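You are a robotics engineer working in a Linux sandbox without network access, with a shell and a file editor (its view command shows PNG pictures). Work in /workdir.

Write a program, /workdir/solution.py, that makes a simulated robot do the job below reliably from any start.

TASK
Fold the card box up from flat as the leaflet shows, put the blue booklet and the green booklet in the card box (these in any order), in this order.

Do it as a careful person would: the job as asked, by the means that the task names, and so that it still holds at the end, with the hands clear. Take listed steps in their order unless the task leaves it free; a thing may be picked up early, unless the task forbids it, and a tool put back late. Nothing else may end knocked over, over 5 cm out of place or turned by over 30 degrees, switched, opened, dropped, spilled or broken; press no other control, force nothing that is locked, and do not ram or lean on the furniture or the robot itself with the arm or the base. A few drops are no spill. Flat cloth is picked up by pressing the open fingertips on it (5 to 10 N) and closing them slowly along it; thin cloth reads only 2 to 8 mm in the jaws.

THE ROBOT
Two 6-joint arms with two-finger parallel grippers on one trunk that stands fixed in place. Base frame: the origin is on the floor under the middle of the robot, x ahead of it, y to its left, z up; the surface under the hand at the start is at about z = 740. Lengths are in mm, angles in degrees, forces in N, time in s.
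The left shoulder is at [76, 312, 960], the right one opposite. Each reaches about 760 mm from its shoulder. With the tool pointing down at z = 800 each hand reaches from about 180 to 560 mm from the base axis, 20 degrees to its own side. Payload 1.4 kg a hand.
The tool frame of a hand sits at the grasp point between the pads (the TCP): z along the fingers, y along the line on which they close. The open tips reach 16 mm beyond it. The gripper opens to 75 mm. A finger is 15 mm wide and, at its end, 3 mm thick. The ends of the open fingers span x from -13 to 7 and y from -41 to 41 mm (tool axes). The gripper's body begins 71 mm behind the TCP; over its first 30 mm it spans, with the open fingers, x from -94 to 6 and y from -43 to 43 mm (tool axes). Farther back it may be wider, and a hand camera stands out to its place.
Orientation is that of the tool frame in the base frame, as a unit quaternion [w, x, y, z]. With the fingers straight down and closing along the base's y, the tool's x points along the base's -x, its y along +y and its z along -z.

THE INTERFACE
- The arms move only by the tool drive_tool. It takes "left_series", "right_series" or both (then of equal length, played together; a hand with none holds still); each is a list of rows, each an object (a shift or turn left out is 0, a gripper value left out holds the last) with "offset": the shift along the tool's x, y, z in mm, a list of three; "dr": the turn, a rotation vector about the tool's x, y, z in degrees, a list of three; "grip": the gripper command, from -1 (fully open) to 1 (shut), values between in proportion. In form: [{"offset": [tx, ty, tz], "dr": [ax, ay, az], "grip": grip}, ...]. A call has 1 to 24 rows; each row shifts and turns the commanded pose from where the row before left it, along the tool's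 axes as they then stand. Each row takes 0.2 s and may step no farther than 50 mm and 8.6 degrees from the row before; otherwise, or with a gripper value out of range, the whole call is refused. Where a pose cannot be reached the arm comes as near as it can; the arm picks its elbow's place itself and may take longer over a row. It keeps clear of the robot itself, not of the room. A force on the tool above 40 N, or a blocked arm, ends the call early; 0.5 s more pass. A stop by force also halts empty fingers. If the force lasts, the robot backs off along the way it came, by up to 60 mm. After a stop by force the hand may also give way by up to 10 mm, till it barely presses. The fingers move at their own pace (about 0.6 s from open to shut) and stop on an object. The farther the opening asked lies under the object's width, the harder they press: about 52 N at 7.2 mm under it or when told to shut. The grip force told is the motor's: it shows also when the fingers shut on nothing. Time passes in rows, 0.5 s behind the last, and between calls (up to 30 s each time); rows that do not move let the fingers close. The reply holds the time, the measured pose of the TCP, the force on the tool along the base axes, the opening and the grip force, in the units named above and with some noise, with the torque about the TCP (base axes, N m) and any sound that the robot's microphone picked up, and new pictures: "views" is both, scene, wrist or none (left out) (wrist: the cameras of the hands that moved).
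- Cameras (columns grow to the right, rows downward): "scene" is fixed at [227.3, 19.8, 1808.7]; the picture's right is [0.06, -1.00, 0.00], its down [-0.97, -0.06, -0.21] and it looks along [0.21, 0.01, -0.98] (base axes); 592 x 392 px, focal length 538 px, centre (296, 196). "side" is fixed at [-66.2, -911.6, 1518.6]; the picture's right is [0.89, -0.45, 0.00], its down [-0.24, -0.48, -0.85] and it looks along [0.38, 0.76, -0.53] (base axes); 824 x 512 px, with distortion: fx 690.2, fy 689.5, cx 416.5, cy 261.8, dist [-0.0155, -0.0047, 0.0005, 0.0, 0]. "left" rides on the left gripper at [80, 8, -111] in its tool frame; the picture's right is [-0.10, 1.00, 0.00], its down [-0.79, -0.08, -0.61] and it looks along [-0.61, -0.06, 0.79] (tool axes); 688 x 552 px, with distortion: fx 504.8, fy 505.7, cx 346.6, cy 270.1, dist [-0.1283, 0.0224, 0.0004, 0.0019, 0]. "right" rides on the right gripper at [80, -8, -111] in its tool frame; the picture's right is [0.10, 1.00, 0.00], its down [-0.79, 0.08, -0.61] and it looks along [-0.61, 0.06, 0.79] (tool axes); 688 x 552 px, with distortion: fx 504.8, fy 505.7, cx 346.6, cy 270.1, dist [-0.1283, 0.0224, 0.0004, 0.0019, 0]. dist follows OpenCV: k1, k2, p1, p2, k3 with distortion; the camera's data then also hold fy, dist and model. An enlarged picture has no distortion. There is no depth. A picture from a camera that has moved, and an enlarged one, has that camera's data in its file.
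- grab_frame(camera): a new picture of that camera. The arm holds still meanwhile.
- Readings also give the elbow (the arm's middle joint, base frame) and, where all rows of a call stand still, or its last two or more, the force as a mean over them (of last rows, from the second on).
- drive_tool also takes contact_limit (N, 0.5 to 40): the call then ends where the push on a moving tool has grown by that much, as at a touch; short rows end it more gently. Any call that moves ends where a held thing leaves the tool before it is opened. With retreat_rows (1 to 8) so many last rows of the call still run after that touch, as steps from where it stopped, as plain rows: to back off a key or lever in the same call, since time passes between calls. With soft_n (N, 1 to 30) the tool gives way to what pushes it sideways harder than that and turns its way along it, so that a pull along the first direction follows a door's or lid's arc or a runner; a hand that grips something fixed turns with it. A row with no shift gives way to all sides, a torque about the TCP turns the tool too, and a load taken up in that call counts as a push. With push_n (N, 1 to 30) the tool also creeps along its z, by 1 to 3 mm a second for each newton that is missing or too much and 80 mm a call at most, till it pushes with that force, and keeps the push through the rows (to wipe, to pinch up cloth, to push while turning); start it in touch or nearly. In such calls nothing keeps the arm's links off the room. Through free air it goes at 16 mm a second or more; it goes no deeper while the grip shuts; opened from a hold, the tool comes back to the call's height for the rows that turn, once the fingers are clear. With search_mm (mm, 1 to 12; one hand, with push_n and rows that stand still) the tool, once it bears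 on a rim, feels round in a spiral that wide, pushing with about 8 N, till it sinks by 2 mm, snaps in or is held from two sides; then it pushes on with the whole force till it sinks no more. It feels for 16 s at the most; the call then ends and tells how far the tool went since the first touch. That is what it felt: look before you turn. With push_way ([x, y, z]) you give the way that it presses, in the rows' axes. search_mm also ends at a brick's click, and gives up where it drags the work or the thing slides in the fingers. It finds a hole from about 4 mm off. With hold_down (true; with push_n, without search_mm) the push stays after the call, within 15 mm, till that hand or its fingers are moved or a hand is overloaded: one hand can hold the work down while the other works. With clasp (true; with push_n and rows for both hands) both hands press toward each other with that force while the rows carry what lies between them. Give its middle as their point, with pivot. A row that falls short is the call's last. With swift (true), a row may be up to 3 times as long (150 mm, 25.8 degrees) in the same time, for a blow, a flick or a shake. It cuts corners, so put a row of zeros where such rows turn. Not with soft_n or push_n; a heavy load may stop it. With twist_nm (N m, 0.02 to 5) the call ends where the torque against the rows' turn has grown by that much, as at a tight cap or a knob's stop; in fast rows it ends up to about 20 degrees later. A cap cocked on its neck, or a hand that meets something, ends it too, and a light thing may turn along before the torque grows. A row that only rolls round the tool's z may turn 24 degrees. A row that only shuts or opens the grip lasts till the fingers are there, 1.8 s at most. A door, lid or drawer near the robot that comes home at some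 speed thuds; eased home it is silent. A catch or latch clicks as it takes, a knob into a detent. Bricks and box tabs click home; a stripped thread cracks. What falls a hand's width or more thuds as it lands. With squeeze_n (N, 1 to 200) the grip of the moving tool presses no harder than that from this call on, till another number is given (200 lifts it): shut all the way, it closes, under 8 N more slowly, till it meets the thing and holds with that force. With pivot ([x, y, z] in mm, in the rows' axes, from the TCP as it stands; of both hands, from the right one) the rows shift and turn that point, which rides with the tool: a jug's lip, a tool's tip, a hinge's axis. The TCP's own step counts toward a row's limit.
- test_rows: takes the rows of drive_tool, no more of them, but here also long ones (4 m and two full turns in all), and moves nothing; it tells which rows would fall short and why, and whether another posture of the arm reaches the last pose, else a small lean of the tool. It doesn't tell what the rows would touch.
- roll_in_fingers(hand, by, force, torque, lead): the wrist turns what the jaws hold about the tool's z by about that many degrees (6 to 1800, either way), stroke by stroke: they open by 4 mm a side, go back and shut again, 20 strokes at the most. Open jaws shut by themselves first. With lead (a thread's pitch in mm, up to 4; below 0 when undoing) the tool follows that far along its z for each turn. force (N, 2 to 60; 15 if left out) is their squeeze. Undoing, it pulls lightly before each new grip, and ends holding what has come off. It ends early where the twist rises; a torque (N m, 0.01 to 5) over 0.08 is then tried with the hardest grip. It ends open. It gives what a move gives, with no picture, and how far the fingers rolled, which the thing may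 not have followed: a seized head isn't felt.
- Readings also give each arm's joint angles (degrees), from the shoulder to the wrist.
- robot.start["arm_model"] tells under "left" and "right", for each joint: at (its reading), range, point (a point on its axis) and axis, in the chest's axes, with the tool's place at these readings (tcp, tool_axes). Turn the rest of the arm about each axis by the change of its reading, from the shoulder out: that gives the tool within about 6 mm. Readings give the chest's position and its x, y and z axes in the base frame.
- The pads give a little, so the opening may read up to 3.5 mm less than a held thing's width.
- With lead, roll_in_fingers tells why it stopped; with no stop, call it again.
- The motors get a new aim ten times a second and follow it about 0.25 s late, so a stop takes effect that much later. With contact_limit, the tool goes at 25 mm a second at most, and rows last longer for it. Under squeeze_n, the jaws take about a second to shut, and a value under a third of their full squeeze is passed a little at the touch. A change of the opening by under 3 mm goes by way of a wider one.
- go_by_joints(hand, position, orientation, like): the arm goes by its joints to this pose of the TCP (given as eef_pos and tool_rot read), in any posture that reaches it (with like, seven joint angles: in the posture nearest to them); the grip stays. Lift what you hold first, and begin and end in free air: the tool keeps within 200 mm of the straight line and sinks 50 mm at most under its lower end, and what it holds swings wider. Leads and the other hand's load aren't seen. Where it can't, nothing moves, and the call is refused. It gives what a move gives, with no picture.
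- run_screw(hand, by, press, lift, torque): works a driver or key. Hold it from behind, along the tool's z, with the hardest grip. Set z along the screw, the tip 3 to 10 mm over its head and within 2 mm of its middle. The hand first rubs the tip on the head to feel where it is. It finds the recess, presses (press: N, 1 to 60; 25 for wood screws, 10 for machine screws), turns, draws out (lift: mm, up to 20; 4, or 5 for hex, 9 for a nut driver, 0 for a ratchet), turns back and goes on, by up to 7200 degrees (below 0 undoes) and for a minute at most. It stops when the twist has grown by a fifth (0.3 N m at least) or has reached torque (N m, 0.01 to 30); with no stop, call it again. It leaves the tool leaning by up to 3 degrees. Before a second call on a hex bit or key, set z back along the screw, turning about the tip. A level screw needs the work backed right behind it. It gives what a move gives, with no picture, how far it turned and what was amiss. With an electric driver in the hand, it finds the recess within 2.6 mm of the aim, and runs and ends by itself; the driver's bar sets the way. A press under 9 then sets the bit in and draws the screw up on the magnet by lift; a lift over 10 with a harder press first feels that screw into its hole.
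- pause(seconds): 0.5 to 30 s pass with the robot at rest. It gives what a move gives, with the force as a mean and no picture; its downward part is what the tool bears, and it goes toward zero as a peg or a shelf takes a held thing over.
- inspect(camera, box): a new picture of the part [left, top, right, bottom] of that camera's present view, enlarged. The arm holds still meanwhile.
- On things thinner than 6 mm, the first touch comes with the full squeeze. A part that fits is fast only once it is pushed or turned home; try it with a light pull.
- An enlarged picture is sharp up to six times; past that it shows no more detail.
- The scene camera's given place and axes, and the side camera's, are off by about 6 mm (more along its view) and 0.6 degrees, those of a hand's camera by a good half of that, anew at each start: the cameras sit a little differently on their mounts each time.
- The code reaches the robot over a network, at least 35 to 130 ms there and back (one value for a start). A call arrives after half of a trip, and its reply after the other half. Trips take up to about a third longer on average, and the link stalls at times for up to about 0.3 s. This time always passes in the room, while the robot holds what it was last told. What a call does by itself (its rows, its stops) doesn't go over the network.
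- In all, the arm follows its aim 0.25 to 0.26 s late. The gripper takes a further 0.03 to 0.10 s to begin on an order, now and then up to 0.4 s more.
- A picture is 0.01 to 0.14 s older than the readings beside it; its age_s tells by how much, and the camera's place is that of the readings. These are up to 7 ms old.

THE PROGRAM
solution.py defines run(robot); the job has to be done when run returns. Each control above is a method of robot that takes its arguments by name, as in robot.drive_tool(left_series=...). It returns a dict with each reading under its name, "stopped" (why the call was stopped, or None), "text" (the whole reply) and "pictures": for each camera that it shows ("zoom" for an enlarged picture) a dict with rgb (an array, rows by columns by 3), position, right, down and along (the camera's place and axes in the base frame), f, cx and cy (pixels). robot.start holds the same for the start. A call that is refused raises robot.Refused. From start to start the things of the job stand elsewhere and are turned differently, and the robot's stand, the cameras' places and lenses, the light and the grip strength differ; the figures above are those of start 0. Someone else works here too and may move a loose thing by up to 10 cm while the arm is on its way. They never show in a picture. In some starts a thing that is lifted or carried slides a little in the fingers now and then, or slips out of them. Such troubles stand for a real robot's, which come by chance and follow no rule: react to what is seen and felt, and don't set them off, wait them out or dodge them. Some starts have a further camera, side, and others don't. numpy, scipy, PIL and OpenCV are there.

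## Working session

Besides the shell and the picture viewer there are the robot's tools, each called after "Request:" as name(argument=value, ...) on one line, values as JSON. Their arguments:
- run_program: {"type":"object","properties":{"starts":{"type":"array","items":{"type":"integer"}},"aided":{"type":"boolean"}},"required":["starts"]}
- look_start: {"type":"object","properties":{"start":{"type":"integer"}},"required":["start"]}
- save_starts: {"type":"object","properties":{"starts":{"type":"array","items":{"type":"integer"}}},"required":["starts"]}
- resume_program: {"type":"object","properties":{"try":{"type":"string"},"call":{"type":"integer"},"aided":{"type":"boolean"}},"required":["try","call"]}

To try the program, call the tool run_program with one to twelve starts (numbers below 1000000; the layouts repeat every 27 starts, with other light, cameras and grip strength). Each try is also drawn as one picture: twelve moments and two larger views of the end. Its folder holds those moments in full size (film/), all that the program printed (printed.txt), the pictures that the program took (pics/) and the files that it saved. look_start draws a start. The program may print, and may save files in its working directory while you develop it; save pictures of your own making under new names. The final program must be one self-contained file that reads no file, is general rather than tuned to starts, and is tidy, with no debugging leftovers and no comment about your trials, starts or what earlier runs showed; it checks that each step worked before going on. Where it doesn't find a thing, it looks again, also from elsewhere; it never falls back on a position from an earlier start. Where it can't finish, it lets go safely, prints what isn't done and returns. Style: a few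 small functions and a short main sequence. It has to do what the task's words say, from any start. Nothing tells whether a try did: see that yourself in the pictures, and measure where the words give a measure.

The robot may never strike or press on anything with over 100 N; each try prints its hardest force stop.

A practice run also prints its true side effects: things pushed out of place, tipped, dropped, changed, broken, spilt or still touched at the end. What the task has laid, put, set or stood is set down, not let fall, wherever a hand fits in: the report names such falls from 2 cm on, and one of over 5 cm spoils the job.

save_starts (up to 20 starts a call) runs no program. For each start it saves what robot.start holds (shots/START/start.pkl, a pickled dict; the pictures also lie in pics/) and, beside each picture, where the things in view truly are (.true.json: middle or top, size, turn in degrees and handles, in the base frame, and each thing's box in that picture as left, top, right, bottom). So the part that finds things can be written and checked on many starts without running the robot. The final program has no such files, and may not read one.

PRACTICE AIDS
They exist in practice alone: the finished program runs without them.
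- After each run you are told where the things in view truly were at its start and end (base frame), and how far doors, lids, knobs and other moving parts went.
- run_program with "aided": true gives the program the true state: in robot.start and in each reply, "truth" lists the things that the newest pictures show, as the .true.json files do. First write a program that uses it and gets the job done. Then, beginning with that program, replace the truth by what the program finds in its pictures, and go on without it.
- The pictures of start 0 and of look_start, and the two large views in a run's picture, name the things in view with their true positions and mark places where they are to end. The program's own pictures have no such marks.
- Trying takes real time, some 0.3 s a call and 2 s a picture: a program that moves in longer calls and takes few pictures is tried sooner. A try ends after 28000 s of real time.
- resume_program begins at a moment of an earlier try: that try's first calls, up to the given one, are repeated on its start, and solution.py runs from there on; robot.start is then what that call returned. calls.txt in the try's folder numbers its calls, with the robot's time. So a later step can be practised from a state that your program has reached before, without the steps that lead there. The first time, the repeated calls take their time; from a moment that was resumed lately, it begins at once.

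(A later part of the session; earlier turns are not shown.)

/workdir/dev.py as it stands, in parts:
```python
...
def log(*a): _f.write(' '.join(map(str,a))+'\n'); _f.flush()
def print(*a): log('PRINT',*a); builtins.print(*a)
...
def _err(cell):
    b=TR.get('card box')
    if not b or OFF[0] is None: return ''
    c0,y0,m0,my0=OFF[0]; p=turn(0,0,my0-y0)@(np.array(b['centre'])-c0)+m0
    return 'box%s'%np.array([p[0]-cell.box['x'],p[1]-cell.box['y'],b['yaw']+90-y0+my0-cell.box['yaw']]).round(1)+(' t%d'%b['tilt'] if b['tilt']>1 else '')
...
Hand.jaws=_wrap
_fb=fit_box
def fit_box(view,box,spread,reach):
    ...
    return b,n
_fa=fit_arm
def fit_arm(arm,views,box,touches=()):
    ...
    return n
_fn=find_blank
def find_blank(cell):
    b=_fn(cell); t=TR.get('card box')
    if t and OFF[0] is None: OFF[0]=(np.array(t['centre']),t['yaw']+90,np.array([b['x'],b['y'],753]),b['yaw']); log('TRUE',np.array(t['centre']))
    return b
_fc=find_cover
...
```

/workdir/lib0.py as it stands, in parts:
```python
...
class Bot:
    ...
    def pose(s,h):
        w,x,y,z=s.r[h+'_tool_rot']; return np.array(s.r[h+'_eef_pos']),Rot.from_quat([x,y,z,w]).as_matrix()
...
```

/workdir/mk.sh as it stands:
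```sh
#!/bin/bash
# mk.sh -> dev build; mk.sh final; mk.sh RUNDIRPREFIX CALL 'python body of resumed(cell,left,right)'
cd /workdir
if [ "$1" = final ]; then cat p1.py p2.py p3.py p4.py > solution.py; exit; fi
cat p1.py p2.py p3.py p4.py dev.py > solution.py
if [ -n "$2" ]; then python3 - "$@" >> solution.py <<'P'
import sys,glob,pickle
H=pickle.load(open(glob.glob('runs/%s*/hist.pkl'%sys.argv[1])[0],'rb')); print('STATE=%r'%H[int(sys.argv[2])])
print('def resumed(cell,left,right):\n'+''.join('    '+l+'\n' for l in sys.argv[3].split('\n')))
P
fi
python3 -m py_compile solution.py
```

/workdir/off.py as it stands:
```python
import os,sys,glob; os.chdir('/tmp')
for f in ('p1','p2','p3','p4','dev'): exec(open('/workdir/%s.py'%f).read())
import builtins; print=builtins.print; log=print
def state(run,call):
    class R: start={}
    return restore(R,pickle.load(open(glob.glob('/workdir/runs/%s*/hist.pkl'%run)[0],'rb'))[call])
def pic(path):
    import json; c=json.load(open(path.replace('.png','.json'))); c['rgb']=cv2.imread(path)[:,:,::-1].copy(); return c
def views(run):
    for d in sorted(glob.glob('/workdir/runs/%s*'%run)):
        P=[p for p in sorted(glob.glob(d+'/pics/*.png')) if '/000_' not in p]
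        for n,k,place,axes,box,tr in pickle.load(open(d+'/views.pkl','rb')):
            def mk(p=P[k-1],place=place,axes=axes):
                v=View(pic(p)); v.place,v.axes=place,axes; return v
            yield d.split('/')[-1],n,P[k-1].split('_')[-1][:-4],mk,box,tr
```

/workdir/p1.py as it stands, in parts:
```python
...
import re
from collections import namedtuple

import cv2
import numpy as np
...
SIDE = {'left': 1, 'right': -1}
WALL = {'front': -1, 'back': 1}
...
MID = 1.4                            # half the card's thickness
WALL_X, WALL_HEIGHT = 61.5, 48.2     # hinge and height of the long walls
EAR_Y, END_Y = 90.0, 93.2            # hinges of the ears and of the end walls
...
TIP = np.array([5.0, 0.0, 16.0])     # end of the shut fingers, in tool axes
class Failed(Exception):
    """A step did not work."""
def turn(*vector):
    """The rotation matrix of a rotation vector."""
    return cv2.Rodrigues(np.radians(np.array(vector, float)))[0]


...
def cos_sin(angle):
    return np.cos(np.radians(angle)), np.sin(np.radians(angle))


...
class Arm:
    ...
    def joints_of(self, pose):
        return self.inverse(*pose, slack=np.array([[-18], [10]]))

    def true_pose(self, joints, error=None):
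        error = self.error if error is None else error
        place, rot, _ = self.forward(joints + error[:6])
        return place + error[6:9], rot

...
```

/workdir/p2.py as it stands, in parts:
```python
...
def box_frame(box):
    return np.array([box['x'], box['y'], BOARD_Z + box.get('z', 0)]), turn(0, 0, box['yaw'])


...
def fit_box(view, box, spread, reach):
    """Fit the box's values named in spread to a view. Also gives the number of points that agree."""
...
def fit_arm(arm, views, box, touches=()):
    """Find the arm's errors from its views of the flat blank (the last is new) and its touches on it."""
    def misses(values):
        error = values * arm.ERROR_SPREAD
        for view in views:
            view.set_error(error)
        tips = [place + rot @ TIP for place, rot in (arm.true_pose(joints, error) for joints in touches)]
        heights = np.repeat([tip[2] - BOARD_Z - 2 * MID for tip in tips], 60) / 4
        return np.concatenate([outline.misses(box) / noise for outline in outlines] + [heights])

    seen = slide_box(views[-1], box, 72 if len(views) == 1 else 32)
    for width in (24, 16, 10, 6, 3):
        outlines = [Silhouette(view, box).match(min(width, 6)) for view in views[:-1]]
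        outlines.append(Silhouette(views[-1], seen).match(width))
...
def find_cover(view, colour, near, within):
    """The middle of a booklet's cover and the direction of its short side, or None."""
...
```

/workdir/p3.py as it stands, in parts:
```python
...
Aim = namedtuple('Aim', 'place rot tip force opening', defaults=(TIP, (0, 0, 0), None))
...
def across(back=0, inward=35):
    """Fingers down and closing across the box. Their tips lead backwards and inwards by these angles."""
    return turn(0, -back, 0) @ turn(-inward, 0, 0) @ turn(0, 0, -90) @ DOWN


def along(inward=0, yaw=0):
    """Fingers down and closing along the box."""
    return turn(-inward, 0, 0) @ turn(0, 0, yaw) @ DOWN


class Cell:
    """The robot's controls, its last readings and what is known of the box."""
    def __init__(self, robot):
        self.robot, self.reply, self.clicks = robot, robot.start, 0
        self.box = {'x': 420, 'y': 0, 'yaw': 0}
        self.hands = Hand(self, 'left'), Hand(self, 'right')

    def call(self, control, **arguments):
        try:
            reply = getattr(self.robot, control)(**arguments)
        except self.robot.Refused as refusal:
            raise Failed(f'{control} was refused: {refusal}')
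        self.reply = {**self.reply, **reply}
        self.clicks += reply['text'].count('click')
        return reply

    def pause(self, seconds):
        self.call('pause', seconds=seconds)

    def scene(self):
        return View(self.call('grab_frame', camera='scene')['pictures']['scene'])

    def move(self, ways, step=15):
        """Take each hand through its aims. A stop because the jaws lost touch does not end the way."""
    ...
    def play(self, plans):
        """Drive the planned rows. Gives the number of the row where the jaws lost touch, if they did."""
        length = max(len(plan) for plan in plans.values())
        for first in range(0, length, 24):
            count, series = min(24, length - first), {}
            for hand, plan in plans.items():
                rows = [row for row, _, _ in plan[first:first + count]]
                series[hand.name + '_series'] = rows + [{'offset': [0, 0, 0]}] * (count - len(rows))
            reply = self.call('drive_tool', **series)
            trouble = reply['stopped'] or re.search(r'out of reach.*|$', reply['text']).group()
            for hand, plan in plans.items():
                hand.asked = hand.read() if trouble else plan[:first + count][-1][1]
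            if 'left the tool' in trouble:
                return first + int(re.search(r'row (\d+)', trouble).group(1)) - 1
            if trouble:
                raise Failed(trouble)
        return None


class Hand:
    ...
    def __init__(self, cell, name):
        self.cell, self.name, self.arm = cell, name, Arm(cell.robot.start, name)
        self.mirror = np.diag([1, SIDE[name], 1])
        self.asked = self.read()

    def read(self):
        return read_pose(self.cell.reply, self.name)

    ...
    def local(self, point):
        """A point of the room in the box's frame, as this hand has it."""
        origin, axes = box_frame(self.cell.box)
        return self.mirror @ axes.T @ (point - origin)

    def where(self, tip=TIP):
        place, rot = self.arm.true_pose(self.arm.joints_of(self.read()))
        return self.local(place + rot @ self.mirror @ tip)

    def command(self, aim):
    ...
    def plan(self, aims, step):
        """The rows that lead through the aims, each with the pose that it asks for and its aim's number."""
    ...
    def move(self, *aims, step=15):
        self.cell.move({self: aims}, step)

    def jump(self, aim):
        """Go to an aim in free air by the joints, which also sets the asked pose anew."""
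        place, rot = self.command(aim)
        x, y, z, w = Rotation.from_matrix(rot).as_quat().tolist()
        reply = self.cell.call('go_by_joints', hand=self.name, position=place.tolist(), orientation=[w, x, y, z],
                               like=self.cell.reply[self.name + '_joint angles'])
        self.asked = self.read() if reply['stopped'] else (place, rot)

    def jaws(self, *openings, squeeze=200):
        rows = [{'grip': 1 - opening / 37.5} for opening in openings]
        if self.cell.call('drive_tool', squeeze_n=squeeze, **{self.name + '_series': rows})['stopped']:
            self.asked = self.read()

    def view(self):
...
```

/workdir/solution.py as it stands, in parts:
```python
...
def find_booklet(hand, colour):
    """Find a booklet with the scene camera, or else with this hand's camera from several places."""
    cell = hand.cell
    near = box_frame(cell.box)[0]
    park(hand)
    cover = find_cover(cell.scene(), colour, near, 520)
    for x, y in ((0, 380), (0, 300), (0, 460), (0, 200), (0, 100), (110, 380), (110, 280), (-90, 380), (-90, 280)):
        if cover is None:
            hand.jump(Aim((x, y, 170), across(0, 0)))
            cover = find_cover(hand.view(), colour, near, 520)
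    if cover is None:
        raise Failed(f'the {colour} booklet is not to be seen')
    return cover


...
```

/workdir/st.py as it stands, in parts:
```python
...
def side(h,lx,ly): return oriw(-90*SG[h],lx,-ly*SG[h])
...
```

```bash
cd /workdir; mkdir -p old; cp p?.py dev.py old/; mv e[0-9]*.py ana?.py old/ 
python3 - <<'E'
import re
def sub(f,a,b):
    s=open(f).read(); assert s.count(a)==1,(f,a,s.count(a)); open(f,'w').write(s.replace(a,b))
sub('p1.py',"from collections import namedtuple\n","from collections import namedtuple\nfrom contextlib import suppress\n")
sub('p2.py',"for outline in outlines]\n\n\n\ndef find_cover","for outline in outlines]\n\n\ndef find_cover")
sub('p3.py',"""        self.box = {'x': 420, 'y': 0, 'yaw': 0}
""","""        self.box = {'x': 420, 'y': 0, 'yaw': 0}
        self.home = None   # x at which the blank was first seen, near the middle of the board
        self.laid = set()  # colours of the booklets that have been put in
""")
sub('p3.py',"""        self.clicks += reply['text'].count('click')
        return reply
""","""        self.clicks += reply['text'].count('click')
        if reply['stopped'] or 'out of reach' in reply['text']:
            for hand in self.hands:
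                hand.asked = hand.read()
        return reply
""")
sub('p3.py',"""            for hand, plan in plans.items():
                hand.asked = hand.read() if trouble else plan[:first + count][-1][1]
""","")
sub('p3.py',"""(count - len(rows))
""","""(count - len(rows))
                hand.asked = plan[:first + count][-1][1]
""")
sub('p3.py',"""        except self.robot.Refused as refusal:
""","""        except self.robot.Refused as refusal:
            for hand in self.hands:
                hand.asked = hand.read()
""")
sub('p3.py',"""        self.asked = self.read()

    def read""","""        self.asked = self.read()
        self.put_down = []  # the aims by which it sets down what it holds

    def read""")
sub('p3.py',"""    def where(self, tip=TIP):
        place, rot = self.arm.true_pose(self.arm.joints_of(self.read()))
        return self.local(place + rot @ self.mirror @ tip)
""","""    def pose(self, tip=TIP):
        \"\"\"Where the tip truly is and how the tool is turned, in the box's frame.\"\"\"
        place, rot = self.arm.true_pose(self.arm.joints_of(self.read()))
        rot = rot @ self.mirror
        return self.local(place + rot @ tip), self.mirror @ box_frame(self.cell.box)[1].T @ rot

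    def where(self, tip=TIP):
        return self.pose(tip)[0]
""")
sub('p3.py',"""        reply = self.cell.call('go_by_joints', hand=self.name, position=place.tolist(), orientation=[w, x, y, z],
                               like=self.cell.reply[self.name + '_joint angles'])
        self.asked = self.read() if reply['stopped'] else (place, rot)
""","""        self.asked = place, rot
        reply = self.cell.call('go_by_joints', hand=self.name, position=place.tolist(), orientation=[w, x, y, z],
                               like=self.cell.reply[self.name + '_joint angles'])
        if reply['stopped']:
            raise Failed(reply['stopped'])
""")
sub('p3.py',"""        if self.cell.call('drive_tool', squeeze_n=squeeze, **{self.name + '_series': rows})['stopped']:
            self.asked = self.read()
""","""        self.cell.call('drive_tool', squeeze_n=squeeze, **{self.name + '_series': rows})
""")
E
cat > p4.py <<'E'

# ------------------------------------------------------------------------ keeping track of the box

def park(hand):
    """Take the hand out of the scene camera's way."""
    place = hand.local(np.array([265, SIDE[hand.name] * 480, 940]))
    if np.linalg.norm(hand.where() - place) > 30:
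        hand.jump(Aim(place, along(0, -SIDE[hand.name] * hand.cell.box['yaw'])))


def withdraw(hand):
    """Set down what the hand holds, let go, draw the fingers back along themselves and park."""
    way, hand.put_down = hand.put_down, []
    if way and hand.opening() > 0.8:
        with suppress(Failed):
            hand.move(*way)
    place, rot = hand.pose()
    if way or place[2] < 100:
        hand.jaws(*np.minimum(hand.opening() + np.array([13, 28]), 75).tolist())
        back = place - 60 * rot[:, 2]
        with suppress(Failed):
            hand.move(Aim(back, rot), Aim((*back[:2], max(back[2], 110)), rot), step=20)
    park(hand)


def clear(cell):
    """Withdraw both hands, a holding one last."""
    for hand in sorted(cell.hands, key=lambda hand: len(hand.put_down)):
        with suppress(Failed):
            withdraw(hand)


def search(cell):
    """Views of the work place: from the scene camera, then from the free hands at several places."""
    yield cell.scene()
    for x, y in ((400, 180), (400, 350), (480, 280), (400, 480), (320, 280)):
        for hand in cell.hands:
            if not hand.put_down:
                hand.jump(Aim(hand.local(np.array([x, SIDE[hand.name] * y, 920])), across(0, 0), opening=75))
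                view = hand.view()
                park(hand)
                yield view


def locate(cell):
    """Find the box while no hand hides it. Gives how far it is from where it was last seen."""
    last = cell.box
    spread = {'x': 100, 'y': 100, 'yaw': 5, 'z': 8, **{wall: 12 for wall in WALL if wall in last}}
    for view in search(cell):
        fits = []
        for yaw in (0, -12, 12, -24, 24):
            if all(agreeing < 300 for _, agreeing in fits):
                box, _ = fit_box(view, {**last, 'yaw': last['yaw'] + yaw}, spread, 200)
                fits.append(fit_box(view, box, spread, 20))
        box, agreeing = max(fits, key=lambda fit: fit[1])
        if agreeing > 120:
            cell.box, cell.home = {**box, 'z': 0}, cell.home or box['x']
            return np.hypot(box['x'] - last['x'], box['y'] - last['y'])
    raise Failed('the box is not to be seen')


def calibrate(hand):
    """Learn the arm's errors by looking at the flat blank in several postures and by touching it."""
    cell, arm, views = hand.cell, hand.arm, []
    arm.error = np.zeros(15)

    def fit(*touches):
        if min(fit_arm(arm, views, cell.box, touches)) < 40 or abs(arm.error / arm.ERROR_SPREAD).max() > 5:
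            arm.error = np.zeros(15)
            raise Failed(f'the {hand.name} camera does not agree with the scene camera')

    x = np.clip(400 - cell.box['x'], -120, 30)
    for place, rot in (((x, 150, 110), along()), ((x - 25, 100, 60), along(45)), ((x, 110, 110), across(0, 5)),
                       ((x - 20, 60, 90), across(25)), ((x, 110, 70), across())):
        hand.move(Aim(place, rot, opening=75), step=45)
        views.append(hand.view())
        fit()
    x = np.clip(x, -40, 0)
    hand.move(Aim((x, 40, 60), across(), opening=0), Aim((x, 40, 18), across()), step=30)
    hand.move(*[Aim((x, 40, 3), across(), force=(0, 0, -5))] * 2, step=8)
    fit(arm.joints_of(hand.read()))
    hand.move(Aim((x, 40, 60), across()), Aim((x, 200, 130), across(0, 5)), step=45)
    park(hand)
    if locate(cell) > 4:
        raise Failed('the blank has moved meanwhile')


def see(hand, spread, reach, guesses=({},)):
    """Update the box from this hand's camera. Spread says which values to fit, and how sure they are."""
    view = hand.view()
    fits = [fit_box(view, {**hand.cell.box, **guess}, spread, reach) for guess in guesses]
    box, agreeing = max(fits, key=lambda fit: fit[1])
    if agreeing < 50:
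        raise Failed('the box is not where it was')
    hand.cell.box = box
    return view


def look(hand, *hinges, guesses=({},)):
    """Look at the box from above this hand's end, and update its place and these hinges."""
    cell = hand.cell
    held = any(other.put_down for other in cell.hands)
    for _ in range(2):
        before = box_frame(cell.box)[0]
        hand.jump(Aim((min(0, 420 - cell.box['x']), 165, 130), across(0, 5)))
        hand.jaws(75)
        view = see(hand, {'x': 15, 'y': 15, 'yaw': 6, **dict.fromkeys(hinges, 12)}, 24 if held else 104, guesses)
        if np.linalg.norm(box_frame(cell.box)[0] - before) < 25:
            return view
    raise Failed('the box does not stay in its place')


def shove_blank(cell):
    """Shove the blank by its two end flaps to where it lies on the board and both hands reach it well."""
    for tries_left in (3, 2, 1, 0):
        look(cell.hands[0])
        shift = min(max(cell.box['x'], 360, cell.home - 30), 495, cell.home + 36) - cell.box['x']
        if abs(shift) < 6 or not tries_left:
            return
        edge, way = -62 * np.sign(shift), np.sign(shift)
        at = lambda x, z, force=(0, 0, 0): Aim((x, 170, z), across(0, 15), TIP, force, 0)
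        for hand in cell.hands:
            hand.jump(at(edge - 12 * way, 90))
        for step, aims in ((25, [at(edge - 12 * way, 14)]),
                           (6, [at(edge - 12 * way, 0, (0, 0, -3)), at(edge + shift, 0, (1.5 * way, 0, -3))]),
                           (15, [at(edge + shift - 8 * way, 4), at(edge + shift - 8 * way, 70)])):
            cell.move(dict.fromkeys(cell.hands, aims), step)
        cell.box['x'] += shift


# ---------------------------------------------------------------------------------- the long walls

GRIP_Y = 32                     # where a hand takes the front wall
FRONT_FINGER = (5, -37.5, 16)   # tip of the open finger that is nearer the robot, in tool axes


def on_wall(y, angle, reach=21, lift=0, force=(0, 0, 0), opening=None):
    """The jaws astride the front wall, which stands at this angle, their tips at this reach from its hinge."""
    c, s = cos_sin(angle)
    return Aim((-WALL_X - reach * c, y, MID + reach * s + lift), across(90 - angle), TIP, force, opening)


def on_tipped_wall(tilt, angle, shift=0, force=(0, 0, 0), opening=None, floor=0):
    """The same while the base is tipped up about the back wall's crease and drawn along by shift."""
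    c, s = cos_sin(tilt)
    aim = on_wall(GRIP_Y, angle, 22, floor + 2 * WALL_X * s, force, opening)
    return aim._replace(place=np.add(aim.place, (shift + 2 * WALL_X * (1 - c), 0, 0)))


def on_edge(floor, tilt, lean, depth, push):
    """The front finger on the edge of the tipped blank, with its tip reaching past it by depth."""
    (c, s), (lean_c, lean_s), rub = cos_sin(tilt), cos_sin(lean), min(2, 0.5 + tilt / 14)
    place = WALL_X - 171 * c + depth * lean_s, GRIP_Y, floor + 171 * s - depth * lean_c
    return Aim(place, across(lean), FRONT_FINGER, (push * c + rub * s, 0, rub * c - push * s))


def check_wall(holder):
    if not 0.8 < holder.opening() < 7:
        raise Failed('the front wall is not in the jaws')


def pin_back_wall(hand):
    """Press the flat back wall on the board, nearer its crease where it overhangs the board's edge."""
    overhang = max(0, hand.cell.box['x'] - hand.cell.home - 28)
    at = lambda z, force=(0, 0, 0): Aim((94 - overhang, 5, z), across(-overhang / 2), TIP, force, 0)
    hand.move(at(75), at(16), step=40)
    hand.move(at(3), at(3, (-3, 0, -15)), step=8)
    return at(12)


def flick_front_edge(hand):
    """Rub the blank's front edge upwards till the base stays tipped up. Gives the board's height and the tilt."""
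    at = lambda x, z, force=(0, 0, 0): Aim((x, GRIP_Y, z), across(5), FRONT_FINGER, force, 75)
    for _ in range(5):
        hand.move(at(-126, 45), at(-123, 12), step=40)
        hand.move(at(-120, 0, (0, 0, -3)), step=4)
        floor = hand.where(FRONT_FINGER)[2]
        hand.move(at(-110, floor, (5.5, 0, -3)), step=5)
        hand.move(*[on_edge(floor, tilt, 5, 0, push) for tilt, push in ((8, 6), (21, 7), (36, 7))], step=50)
        hand.move(at(-128, 100), step=30)
        see(hand, {'x': 3, 'y': 3, 'yaw': 2, 'tilt': 5}, 20, [{'tilt': tilt} for tilt in (4, 14, 24, 36)])
        tilt = hand.cell.box.pop('tilt')
        if tilt > 2:
            return floor, tilt
    raise Failed('the front edge does not come up')


def bite_front_wall(hand, floor, tilt):
    """Get a finger under the raised edge, tip the base up further and shut the jaws on the front wall."""
    height = 171 * cos_sin(tilt)[1]
    depth = min(20, height - 3)
    before = lambda z, lean: Aim((-124, GRIP_Y, z), across(lean), FRONT_FINGER)
    hand.move(before(height + 10, 5), step=30)
    hand.move(before(floor + height - depth, 8), on_edge(floor, tilt, 12, depth, 3.5), step=8)
    hand.move(*[on_edge(floor, max(t, tilt), lean, depth, 3.5) for t, lean in np.linspace((tilt, 12), (25, 25), 4)[1:]],
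              step=25)
    hand.move(on_edge(floor, max(31, tilt), 29, depth / 2 + 14, 2), on_edge(floor, 35, 32, 30, 1),
              on_edge(floor, 38, 35, 32, 0))
    hand.move(*[on_tipped_wall(50, 55, opening=opening, floor=floor) for opening in (60, 40, 20, 0, 0, 0, 0)], step=40)
    check_wall(hand)
    hand.put_down = [on_tipped_wall(30, 60), on_tipped_wall(0, 75)]


def raise_front(holder, worker):
    """Tip the blank up about the back wall's crease, take the front wall in the jaws and fold it."""
    cell = worker.cell
    shove_blank(cell)
    worker.jump(Aim((max(-110, 290 - cell.box['x']), 200, 130), across(0, 5)))
    off_wall = pin_back_wall(holder)
    floor, tilt = flick_front_edge(worker)
    bite_front_wall(worker, floor, tilt)
    at = lambda *way, force=(0, 0, 0): on_tipped_wall(*way, force=force, floor=floor)
    worker.move(at(58, 66, force=(1.7, 0, 1.1)), at(68, 76, force=(1.9, 0, 0.7)), step=12)
    cell.pause(3)
    worker.move(at(58, 64), at(46, 56))
    holder.move(off_wall, Aim((100, 40, 60), across()), Aim((50, 130, 120), across()), step=25)
    shift = np.clip(385, cell.home - 85, cell.home + 70) - cell.box['x']
    worker.move(at(30, 60, shift / 2), at(15, 65, shift), at(0, 75, shift, force=(0, 0, -2)))
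    check_wall(worker)
    cell.box.update(x=cell.box['x'] + shift, front=75, back=38)
    steady(worker, 98, (0, 0, -3))
    cell.pause(2)


def steady(holder, angle, force):
    """Hold the front wall at this angle and press the box on the board with it."""
    y = holder.where()[1]
    holder.put_down = [on_wall(y, 87 if 'left inner' in holder.cell.box else 60)]
    holder.move(on_wall(y, angle, force=force))
    holder.cell.box['front'] = angle
    check_wall(holder)


def take_wall(holder, worker):
    """Have the holder take the front wall, unless it has it, and the worker let go."""
    if worker.put_down:
        withdraw(worker)
    if not holder.put_down:
        look(holder, 'front', 'back', guesses=[{'front': 55}, {'front': 85}])
        angle = holder.cell.box['front']
        holder.move(on_wall(GRIP_Y, angle, 80, opening=40), on_wall(GRIP_Y, angle), step=20)
        holder.jaws(25, 12, 0, 0)
        steady(holder, max(angle, 85), (0, 0, -3))


def wipe_back_wall(holder, worker, press, y=50):
    """Fold the back wall over onto the base with one pad and press it there, so that it stays upright."""
    rot, finger, anchor = across(-8, 22), (5, 20, 16), holder.where()[0]

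    def pad(angle, push):
        c, s = cos_sin(angle)
        return Aim((WALL_X + 48 * c, y, 48 * s - 13.5), rot, finger, (-push, 0, 0.4 * push * c))

    def tip(angle, radius, push, force=None):
        c, s = cos_sin(angle)
        place = WALL_X + holder.where()[0] - anchor + radius * c, y, MID + radius * s
        return Aim(place, rot, finger, force or (-push * s, 0, push * c))

    def polar():
        x, _, z = worker.where(finger) - (WALL_X + holder.where()[0] - anchor, 0, MID)
        return np.degrees(np.arctan2(z, x)) % 360, np.hypot(x, z)

    rest = min(worker.cell.box['back'], 85)
    c, s = cos_sin(rest)
    worker.move(Aim((74 + 48 * c, y, 75), rot, finger, opening=40),
                Aim((74 + 48 * c, y, max(7, 48 * s - 14)), rot, finger), step=25)
    worker.move(*[pad(*point) for point in np.linspace((rest, 1.5), (85, 4), 5)], step=12)
    push, radius, (angle, now) = 4, 33, polar()
    for _ in range(22):
        if angle > 150 or push > (9 if angle > 122 else 13):
            break
        goal = angle + 11
        worker.move(tip(goal, radius, push))
        angle, now = polar()
        push, radius = max(2, push + 0.127 * (goal - angle)), np.clip(radius + (33 - now) / 2, 26, 40)
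    for force in np.linspace(14, press, 3):
        if polar()[0] < 165:
            worker.move(tip(polar()[0] + 3, 34, 0, (-4, 0, -force)), step=6)
    worker.cell.pause(4)
    worker.move(tip(150, 33, 5), tip(120, 33, 2), tip(90, 33, 0), Aim((78, y, 35), rot, finger),
                Aim((78, y, 75), rot, finger), Aim((50, y + 100, 120), rot, finger))
    worker.cell.box.update({'back': 85, 'left back ear': -15, 'right back ear': -15})


def fold_back_wall(holder, worker):
    take_wall(holder, worker)
    guesses = [{'back': angle} for angle in (38, 62, 85)]
    look(worker, 'front', 'back', guesses=guesses)
    steady(holder, 65, (2, 0, -12))
    for press in (26, 30, 34):
        wipe_back_wall(holder, worker, press)
        look(worker, 'front', 'back', 'left back ear', 'right back ear', guesses=guesses)
        if worker.cell.box['back'] > 82:
            return
    raise Failed('the back wall does not stay up')


# ---------------------------------------------------------------------------------------- the ends

def fold_ear(hand, wall, rest):
    """Sweep an ear round with one finger, then pinch it against its wall, so that it rests square."""
    sx, rot = WALL[wall], across(0, 32)

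    def sweep(angle, z=20):
        (c, s), push = cos_sin(angle), np.interp(angle, (-30, 0, 45, 135), (0, 3.5, 3.5, 0))
        place = sx * (65 - 40 * s + 9 * c), EAR_Y + 40 * c + 9 * s, z
        return Aim(place, rot, (-2, sx * -28, 16), (-sx * push * c, -push * s, 0), 56)

    def astride(x, z, opening):
        return Aim((sx * x, 62, z), rot, (-2, 0, 16), opening=opening)

    first = min(rest - 20, -45 if wall == 'back' else -20)
    hand.move(sweep(first, 75), sweep(first), step=25)
    hand.move(*[sweep(angle) for angle in np.linspace(first, 120, 11)[1:]], astride(60, 22, 56), step=12)
    hand.jaws(40, 25, 15, 15)
    hand.cell.pause(1)
    hand.move(*[astride(64 - opening / 2, 22, opening) for opening in (20, 35, 45)],
              astride(39, 30, 45), astride(50, 80, 45))


def fold_ears(hand):
    """Fold in both ears at this hand's end, again where one is not seen to stand square."""
    cell, ears = hand.cell, {wall: f'{hand.name} {wall} ear' for wall in ('back', 'front')}
    for tries_left in (3, 2, 1, 0):
        view = look(hand, 'back')
        rests = {wall: min(measure_hinge(view, cell.box, ear, range(-60, 120, 3)), cell.box.get(ear, 0) + 10)
                 for wall, ear in ears.items()}
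        if min(rests.values()) > 68:
            return
        for wall, rest in rests.items():
            if rest <= 68 and tries_left:
                fold_ear(hand, wall, rest)
                cell.box[ears[wall]] = 88
    raise Failed(f'the ears of the {hand.name} end do not stay in')


def on_flap(y, z, lean, opening=0, finger=-1, push=0, press=0):
    """The inner (-1) or the outer (1) finger's tip at the box's end, pushing inwards and pressing down."""
    return Aim((-25, y, z), along(lean), (0, finger * opening / 2, 16), (0, -push, -press), opening)


def sweep_flap(holder, worker):
    """Lift the box, get a finger under the end flap and sweep it up and over the ears."""
    cell, y = worker.cell, holder.where()[1]
    worker.move(on_flap(170, 110, 10), on_flap(214, 80, 45), on_flap(216, 36, 45), step=30)
    holder.move(on_wall(y, 66, lift=60))
    check_wall(holder)
    worker.move(on_flap(210, 30, 45), on_flap(180, 28, 45))
    cell.move({holder: [on_wall(y, 84), on_wall(y, 84, force=(0, 0, -8))],
               worker: [on_flap(176, 28, 45), on_flap(173, 29, 45, push=0.5, press=-1)]})
    check_wall(holder)
    worker.move(on_flap(165, 43, 45, push=1, press=-1), on_flap(152, 59, 45, push=1, press=-1),
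                on_flap(135, 72, 45, push=1.5, press=-0.5))
    cell.box['y'] += SIDE[holder.name] * (holder.where()[1] - y)
    worker.move(*[on_flap(135, 72, 45, opening, push=1.5) for opening in (25, 50, 50, 50)])
    worker.move(on_flap(115, 81, 45, 50, push=2), on_flap(96, 83, 45, 50, push=2.5))
    steady(holder, 90, (0, 0, -8))
    worker.move(on_flap(78, 82, 45, 50, push=2.5, press=1))
    worker.move(on_flap(65, 71, 43, 50, push=2, press=3))


def push_flap_up(hand):
    """Stand an end wall up again that has sprung back."""
    hand.move(on_flap(170, 110, 10), on_flap(170, 70, 45, 60, 1), on_flap(160, 30, 45, 60, 1), step=30)
    hand.move(on_flap(120, 28, 45, 60, 1, 1), on_flap(97, 32, 45, 55, 1, 3), step=10)


def roll_flap_in(hand, clicks):
    """Crease the flap's top, roll its inner wall down and pinch the two walls together."""
    def astride(y, z, lean, opening=None, press=0):
        return Aim((-25, y, z), along(lean), (0, 0, 0), (0, 0, -press), opening)

    for z, opening, press in ((33, 42, 4), (33, 34, 6), (33, 27, 9), (30, 24, 12)):
        hand.move(*[on_flap(96, z, 45, opening, 1, 3, press)] * 2)
    hand.cell.pause(2)
    hand.move(on_flap(96, 30, 40, 30, 1, 2, 8), on_flap(96, 30, 30, 40, 1, 2, 5), on_flap(96, 28, 20, 42, 1, 2, 4),
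              on_flap(96, 26, 10, 38, 1, 1, 4))
    hand.move(astride(81, 36, 0, 31, 3), astride(83, 26, -2, 26, 5))
    hand.move(astride(87, 26, -2, press=3))
    hand.jaws(*[0] * 8, squeeze=32)
    for lean in (-8, -14):
        if hand.cell.clicks < clicks:
            hand.move(astride(90, hand.where((0, 0, 0))[2], lean, press=10))
    hand.jaws(22, 22)
    hand.move(astride(88, 35, 0), astride(88, 100, 0))


def press_ridge(hand, clicks, x):
    """Press the top of the end wall with the back of a finger till its tabs have clicked."""
    at = lambda z, press=0: Aim((x, 86, z), along(55), (0, 8, 0), (0, 0, -press), 0)
    hand.jump(at(105))
    hand.move(at(62), step=25)
    for press in (4, 10, 16, 22):
        if hand.cell.clicks < clicks:
            hand.move(at(52, press), at(52, press), step=10)
    hand.move(at(56), at(105), step=20)


def close_end(holder, worker, clicks):
    """Close the worker's end of the box. It is locked once so many tabs in all have been heard to click."""
    cell, end = worker.cell, worker.name
    take_wall(holder, worker)
    steady(holder, 89, (0, 0, -8))
    if f'{end} inner' in cell.box:
        look(worker, 'back')
        worker.jump(on_flap(170, 120, 10))
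        push_flap_up(worker)
    else:
        fold_ears(worker)
        worker.jump(on_flap(170, 120, 10))
        sweep_flap(holder, worker)
    steady(holder, 90, (0, 0, 0))
    cell.box.update({f'{end} outer': 90, f'{end} top': 80, f'{end} inner': 100})
    roll_flap_in(worker, clicks)
    for x in (-10, 25):
        if cell.clicks < clicks:
            press_ridge(worker, clicks, x)
    if cell.clicks < clicks:
        raise Failed(f'the tabs of the {end} end have not clicked')


# ------------------------------------------------------------------------------------ the booklets

def find_booklet(cell, colour):
    for view in search(cell):
        cover = find_cover(view, colour, box_frame(cell.box)[0], 520)
        if cover:
            return cover
    raise Failed(f'the {colour} booklet is not to be seen')


def at_booklet(hand, cover, z, back=0):
    """The jaws astride a booklet's short side, their tips at this height."""
    yaw = (SIDE[hand.name] * (cover[1] - hand.cell.box['yaw'])) % 180 - 90
    place = hand.local(cover[0]) * (1, 1, 0) + turn(0, 0, yaw) @ (-back, 0, z)
    return Aim(place, along(0, yaw), (0, 0, 16))


def check_booklet(hand):
    if not 48 < hand.opening() < 66:
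        raise Failed('the booklet is not in the jaws')


def lower(hand, aim, step, slack):
    """Go down to an aim, and make sure that nothing holds the hand up. Gives the height reached."""
    hand.move(aim, step=step)
    height = hand.where(aim.tip)[2]
    if height > aim.place[2] + slack:
        raise Failed('something is in the way')
    return height


def pick_booklet(hand, colour, cover):
    hand.jaws(75)
    for _ in range(2):
        hand.jump(at_booklet(hand, cover, 100, 15))
        near, cover = cover[0], find_cover(hand.view(), colour, cover[0], 130)
        if cover is None:
            raise Failed(f'the {colour} booklet is not where it was')
        if np.linalg.norm(cover[0] - near) < 20:
            break
    hand.move(at_booklet(hand, cover, 70), step=25)
    lower(hand, at_booklet(hand, cover, 35), 20, 9)
    floor = lower(hand, at_booklet(hand, cover, -6), 7, 17)
    hand.move(at_booklet(hand, cover, floor + 4))
    hand.jaws(*[0] * 6, squeeze=35)
    check_booklet(hand)
    hand.put_down = [at_booklet(hand, cover, z) for z in (76, floor + 4)]


def lay_booklet(hand, y):
    """Lift the booklet over the wall and set it down at this place along the box."""
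    at = lambda z, back=0: Aim((-back, y, z), along(), (0, 0, 16))
    hand.move(hand.put_down[0], step=20)
    check_booklet(hand)
    hand.move(at(76), step=25)
    check_booklet(hand)
    hand.put_down.insert(0, at(76))
    lower(hand, at(28), 15, 14)
    hand.move(at(5), step=6)
    check_booklet(hand)
    hand.put_down = []
    hand.jaws(*[min(hand.opening() + 8, 75)] * 2)
    hand.move(at(70), at(100, 15), step=20)


def put_in(cell, colour, side):
    """Lay this booklet in the box's half on this side."""
    def lies_in_box():
        x, y, _ = abs(cell.hands[0].local(cover[0]))
        return x < 32 and y < 62

    clear(cell)
    locate(cell)
    cover = find_booklet(cell, colour)
    if lies_in_box():
        if colour in cell.laid:
            return
        cell.laid.add(colour)  # it has slipped in, and is taken up once more to be set down
    hand = max(cell.hands, key=lambda hand: hand.local(cover[0])[1])
    pick_booklet(hand, colour, cover)
    lay_booklet(hand, 36 * SIDE[side] * SIDE[hand.name])
    cell.laid.add(colour)
    park(hand)
    locate(cell)
    cover = find_booklet(cell, colour)
    if not lies_in_box():
        raise Failed(f'the {colour} booklet does not lie in the box')


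# ----------------------------------------------------------------------------------------- the job

def attempt(cell, name, step):
    """Try a step till it works. After a failure the hands let go, and the box is found anew."""
    for number in range(6):
        try:
            if number or cell.home is None:
                locate(cell)
            step()
            return True
        except Failed as failure:
            print(f'Trying to {name}: {failure}')
            clear(cell)
    return False


def run(robot):
    cell = Cell(robot)
    left, right = cell.hands
    steps = [('calibrate the right arm', lambda: calibrate(right)),
             ('calibrate the left arm', lambda: calibrate(left)),
             ('fold the front wall', lambda: raise_front(left, right)),
             ('fold the back wall', lambda: fold_back_wall(right, left)),
             ('close the left end', lambda: close_end(right, left, clicks=2)),
             ('close the right end', lambda: close_end(left, right, clicks=4)),
             ('put the blue booklet in', lambda: put_in(cell, 'blue', 'left')),
             ('put the green booklet in', lambda: put_in(cell, 'green', 'right'))]
    for hand in cell.hands:
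        with suppress(Failed):
            park(hand)
    while steps and attempt(cell, *steps[0]):
        del steps[0]
    if steps:
        print('Not done:', ', '.join(name for name, _ in steps))
E
python3 - <<'E'
def sub(f,a,b):
    s=open(f).read(); assert s.count(a)==1,(f,a,s.count(a)); open(f,'w').write(s.replace(a,b))
sub('dev.py',"""_fn=find_blank
def find_blank(cell):
    b=_fn(cell); t=TR.get('card box')
""","""_mh=measure_hinge
def measure_hinge(view,box,hinge,angles):
    a=_mh(view,box,hinge,angles); log(N[0],'HINGE',hinge,a,'/',TR.get('card box '+hinge,{}).get('now')); return a
_fn=locate
def locate(cell):
    d=_fn(cell); t=TR.get('card box'); b=cell.box
""")
sub('dev.py',"log('TRUE',np.array(t['centre']))\n    return b","log('TRUE',np.array(t['centre']))\n    return d")
sub('off.py',"log=print","log=lambda *a:None")
E
./mk.sh; grep -n "stopped" runs/062_start24/calls.txt | head -3; head -c 600 runs/062_start24/calls.txt
```

```text
1 0.9 s go_by_joints
2 1.8 s go_by_joints
3 2.1 s grab_frame
4 5.3 s drive_tool
5 5.4 s grab_frame
6 7.8 s drive_tool
7 8.0 s grab_frame
8 12.4 s drive_tool
9 12.5 s grab_frame
10 16.2 s drive_tool
11 16.3 s grab_frame
12 20.2 s drive_tool
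13 20.3 s grab_frame
14 24.8 s drive_tool
15 26.6 s drive_tool
16 31.6 s drive_tool
17 33.0 s go_by_joints
18 35.4 s drive_tool
19 35.5 s grab_frame
20 38.1 s drive_tool
21 38.2 s grab_frame
22 42.7 s drive_tool
23 42.8 s grab_frame
24 46.3 s drive_tool
25 46.4 s grab_frame
26 50.2 s drive_tool
27 50.3 s grab_frame
28 55.0 s drive_tool
29 56.9 s drive_tool
3
```

```bash
cd /workdir; cat > ed.py <<'E'
def sub(f,a,b):
    s=open('/workdir/'+f).read(); assert s.count(a)==1,(f,a,s.count(a)); open('/workdir/'+f,'w').write(s.replace(a,b))
E
python3 - <<'E'
from ed import sub
sub('p4.py',"""    steady(holder, 90, (0, 0, 0))
    cell.box.update({f'{end} outer': 90, f'{end} top': 80, f'{end} inner': 100})
""","""    cell.box.update({f'{end} outer': 90, f'{end} top': 80, f'{end} inner': 100})
    steady(holder, 90, (0, 0, 0))
""")
sub('p4.py',"""front=75, back=38)
    steady(worker, 98, (0, 0, -3))
    cell.pause(2)
""","""front=75, back=38)
""")
sub('p4.py',"""    take_wall(holder, worker)
    guesses""","""    take_wall(holder, worker)
    steady(holder, 98, (0, 0, -3))
    holder.cell.pause(2)
    guesses""")
sub('p4.py',"across(0, 0), opening=75))","across(0, 0)))")
s=open('dev.py').read()
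a=s.index('_fb=fit_box'); b=s.index('_fa=fit_arm')
s=s[:a]+'''_fb=fit_box; FITS=[]
def fit_box(view,box,spread,reach):
    b,n=_fb(view,box,spread,reach); FITS.append((n,b,view,spread)); return b,n
def _fitlog():
    if not FITS: return
    n,b,view,spread=max(FITS,key=lambda f:f[0]); full=lambda k:'card box '+k+('' if 'ear' in k else ' wall' if k.split()[-1]!='top' else '')
    tr=lambda k: TR.get(full('back' if k=='tilt' else k).replace(' top',' wall top'),{}).get('now',np.nan)
    log(N[0],'FIT n',[f[0] for f in FITS],' '.join('%s %.1f/%.1f'%(k,b.get(k,0),tr(k)) for k in spread if k not in('x','y','yaw','z')),np.array([b['x'],b['y'],b['yaw']]),_err(type('o',(),{'box':b})))
    VIEWS.append((N[0],PICS[0],view.place,view.axes,dict(b),{k:t.get('now') for k,t in TR.items() if 'now' in t})); FITS.clear()
_see=see
def see(*a):
    try: return _see(*a)
    finally: _fitlog()
'''+s[b:]
s=s.replace("    d=_fn(cell); t=TR","    try: d=_fn(cell)\n    finally: _fitlog()\n    t=TR")
open('dev.py','w').write(s)
E
./mk.sh
```

```text
(no output)
```

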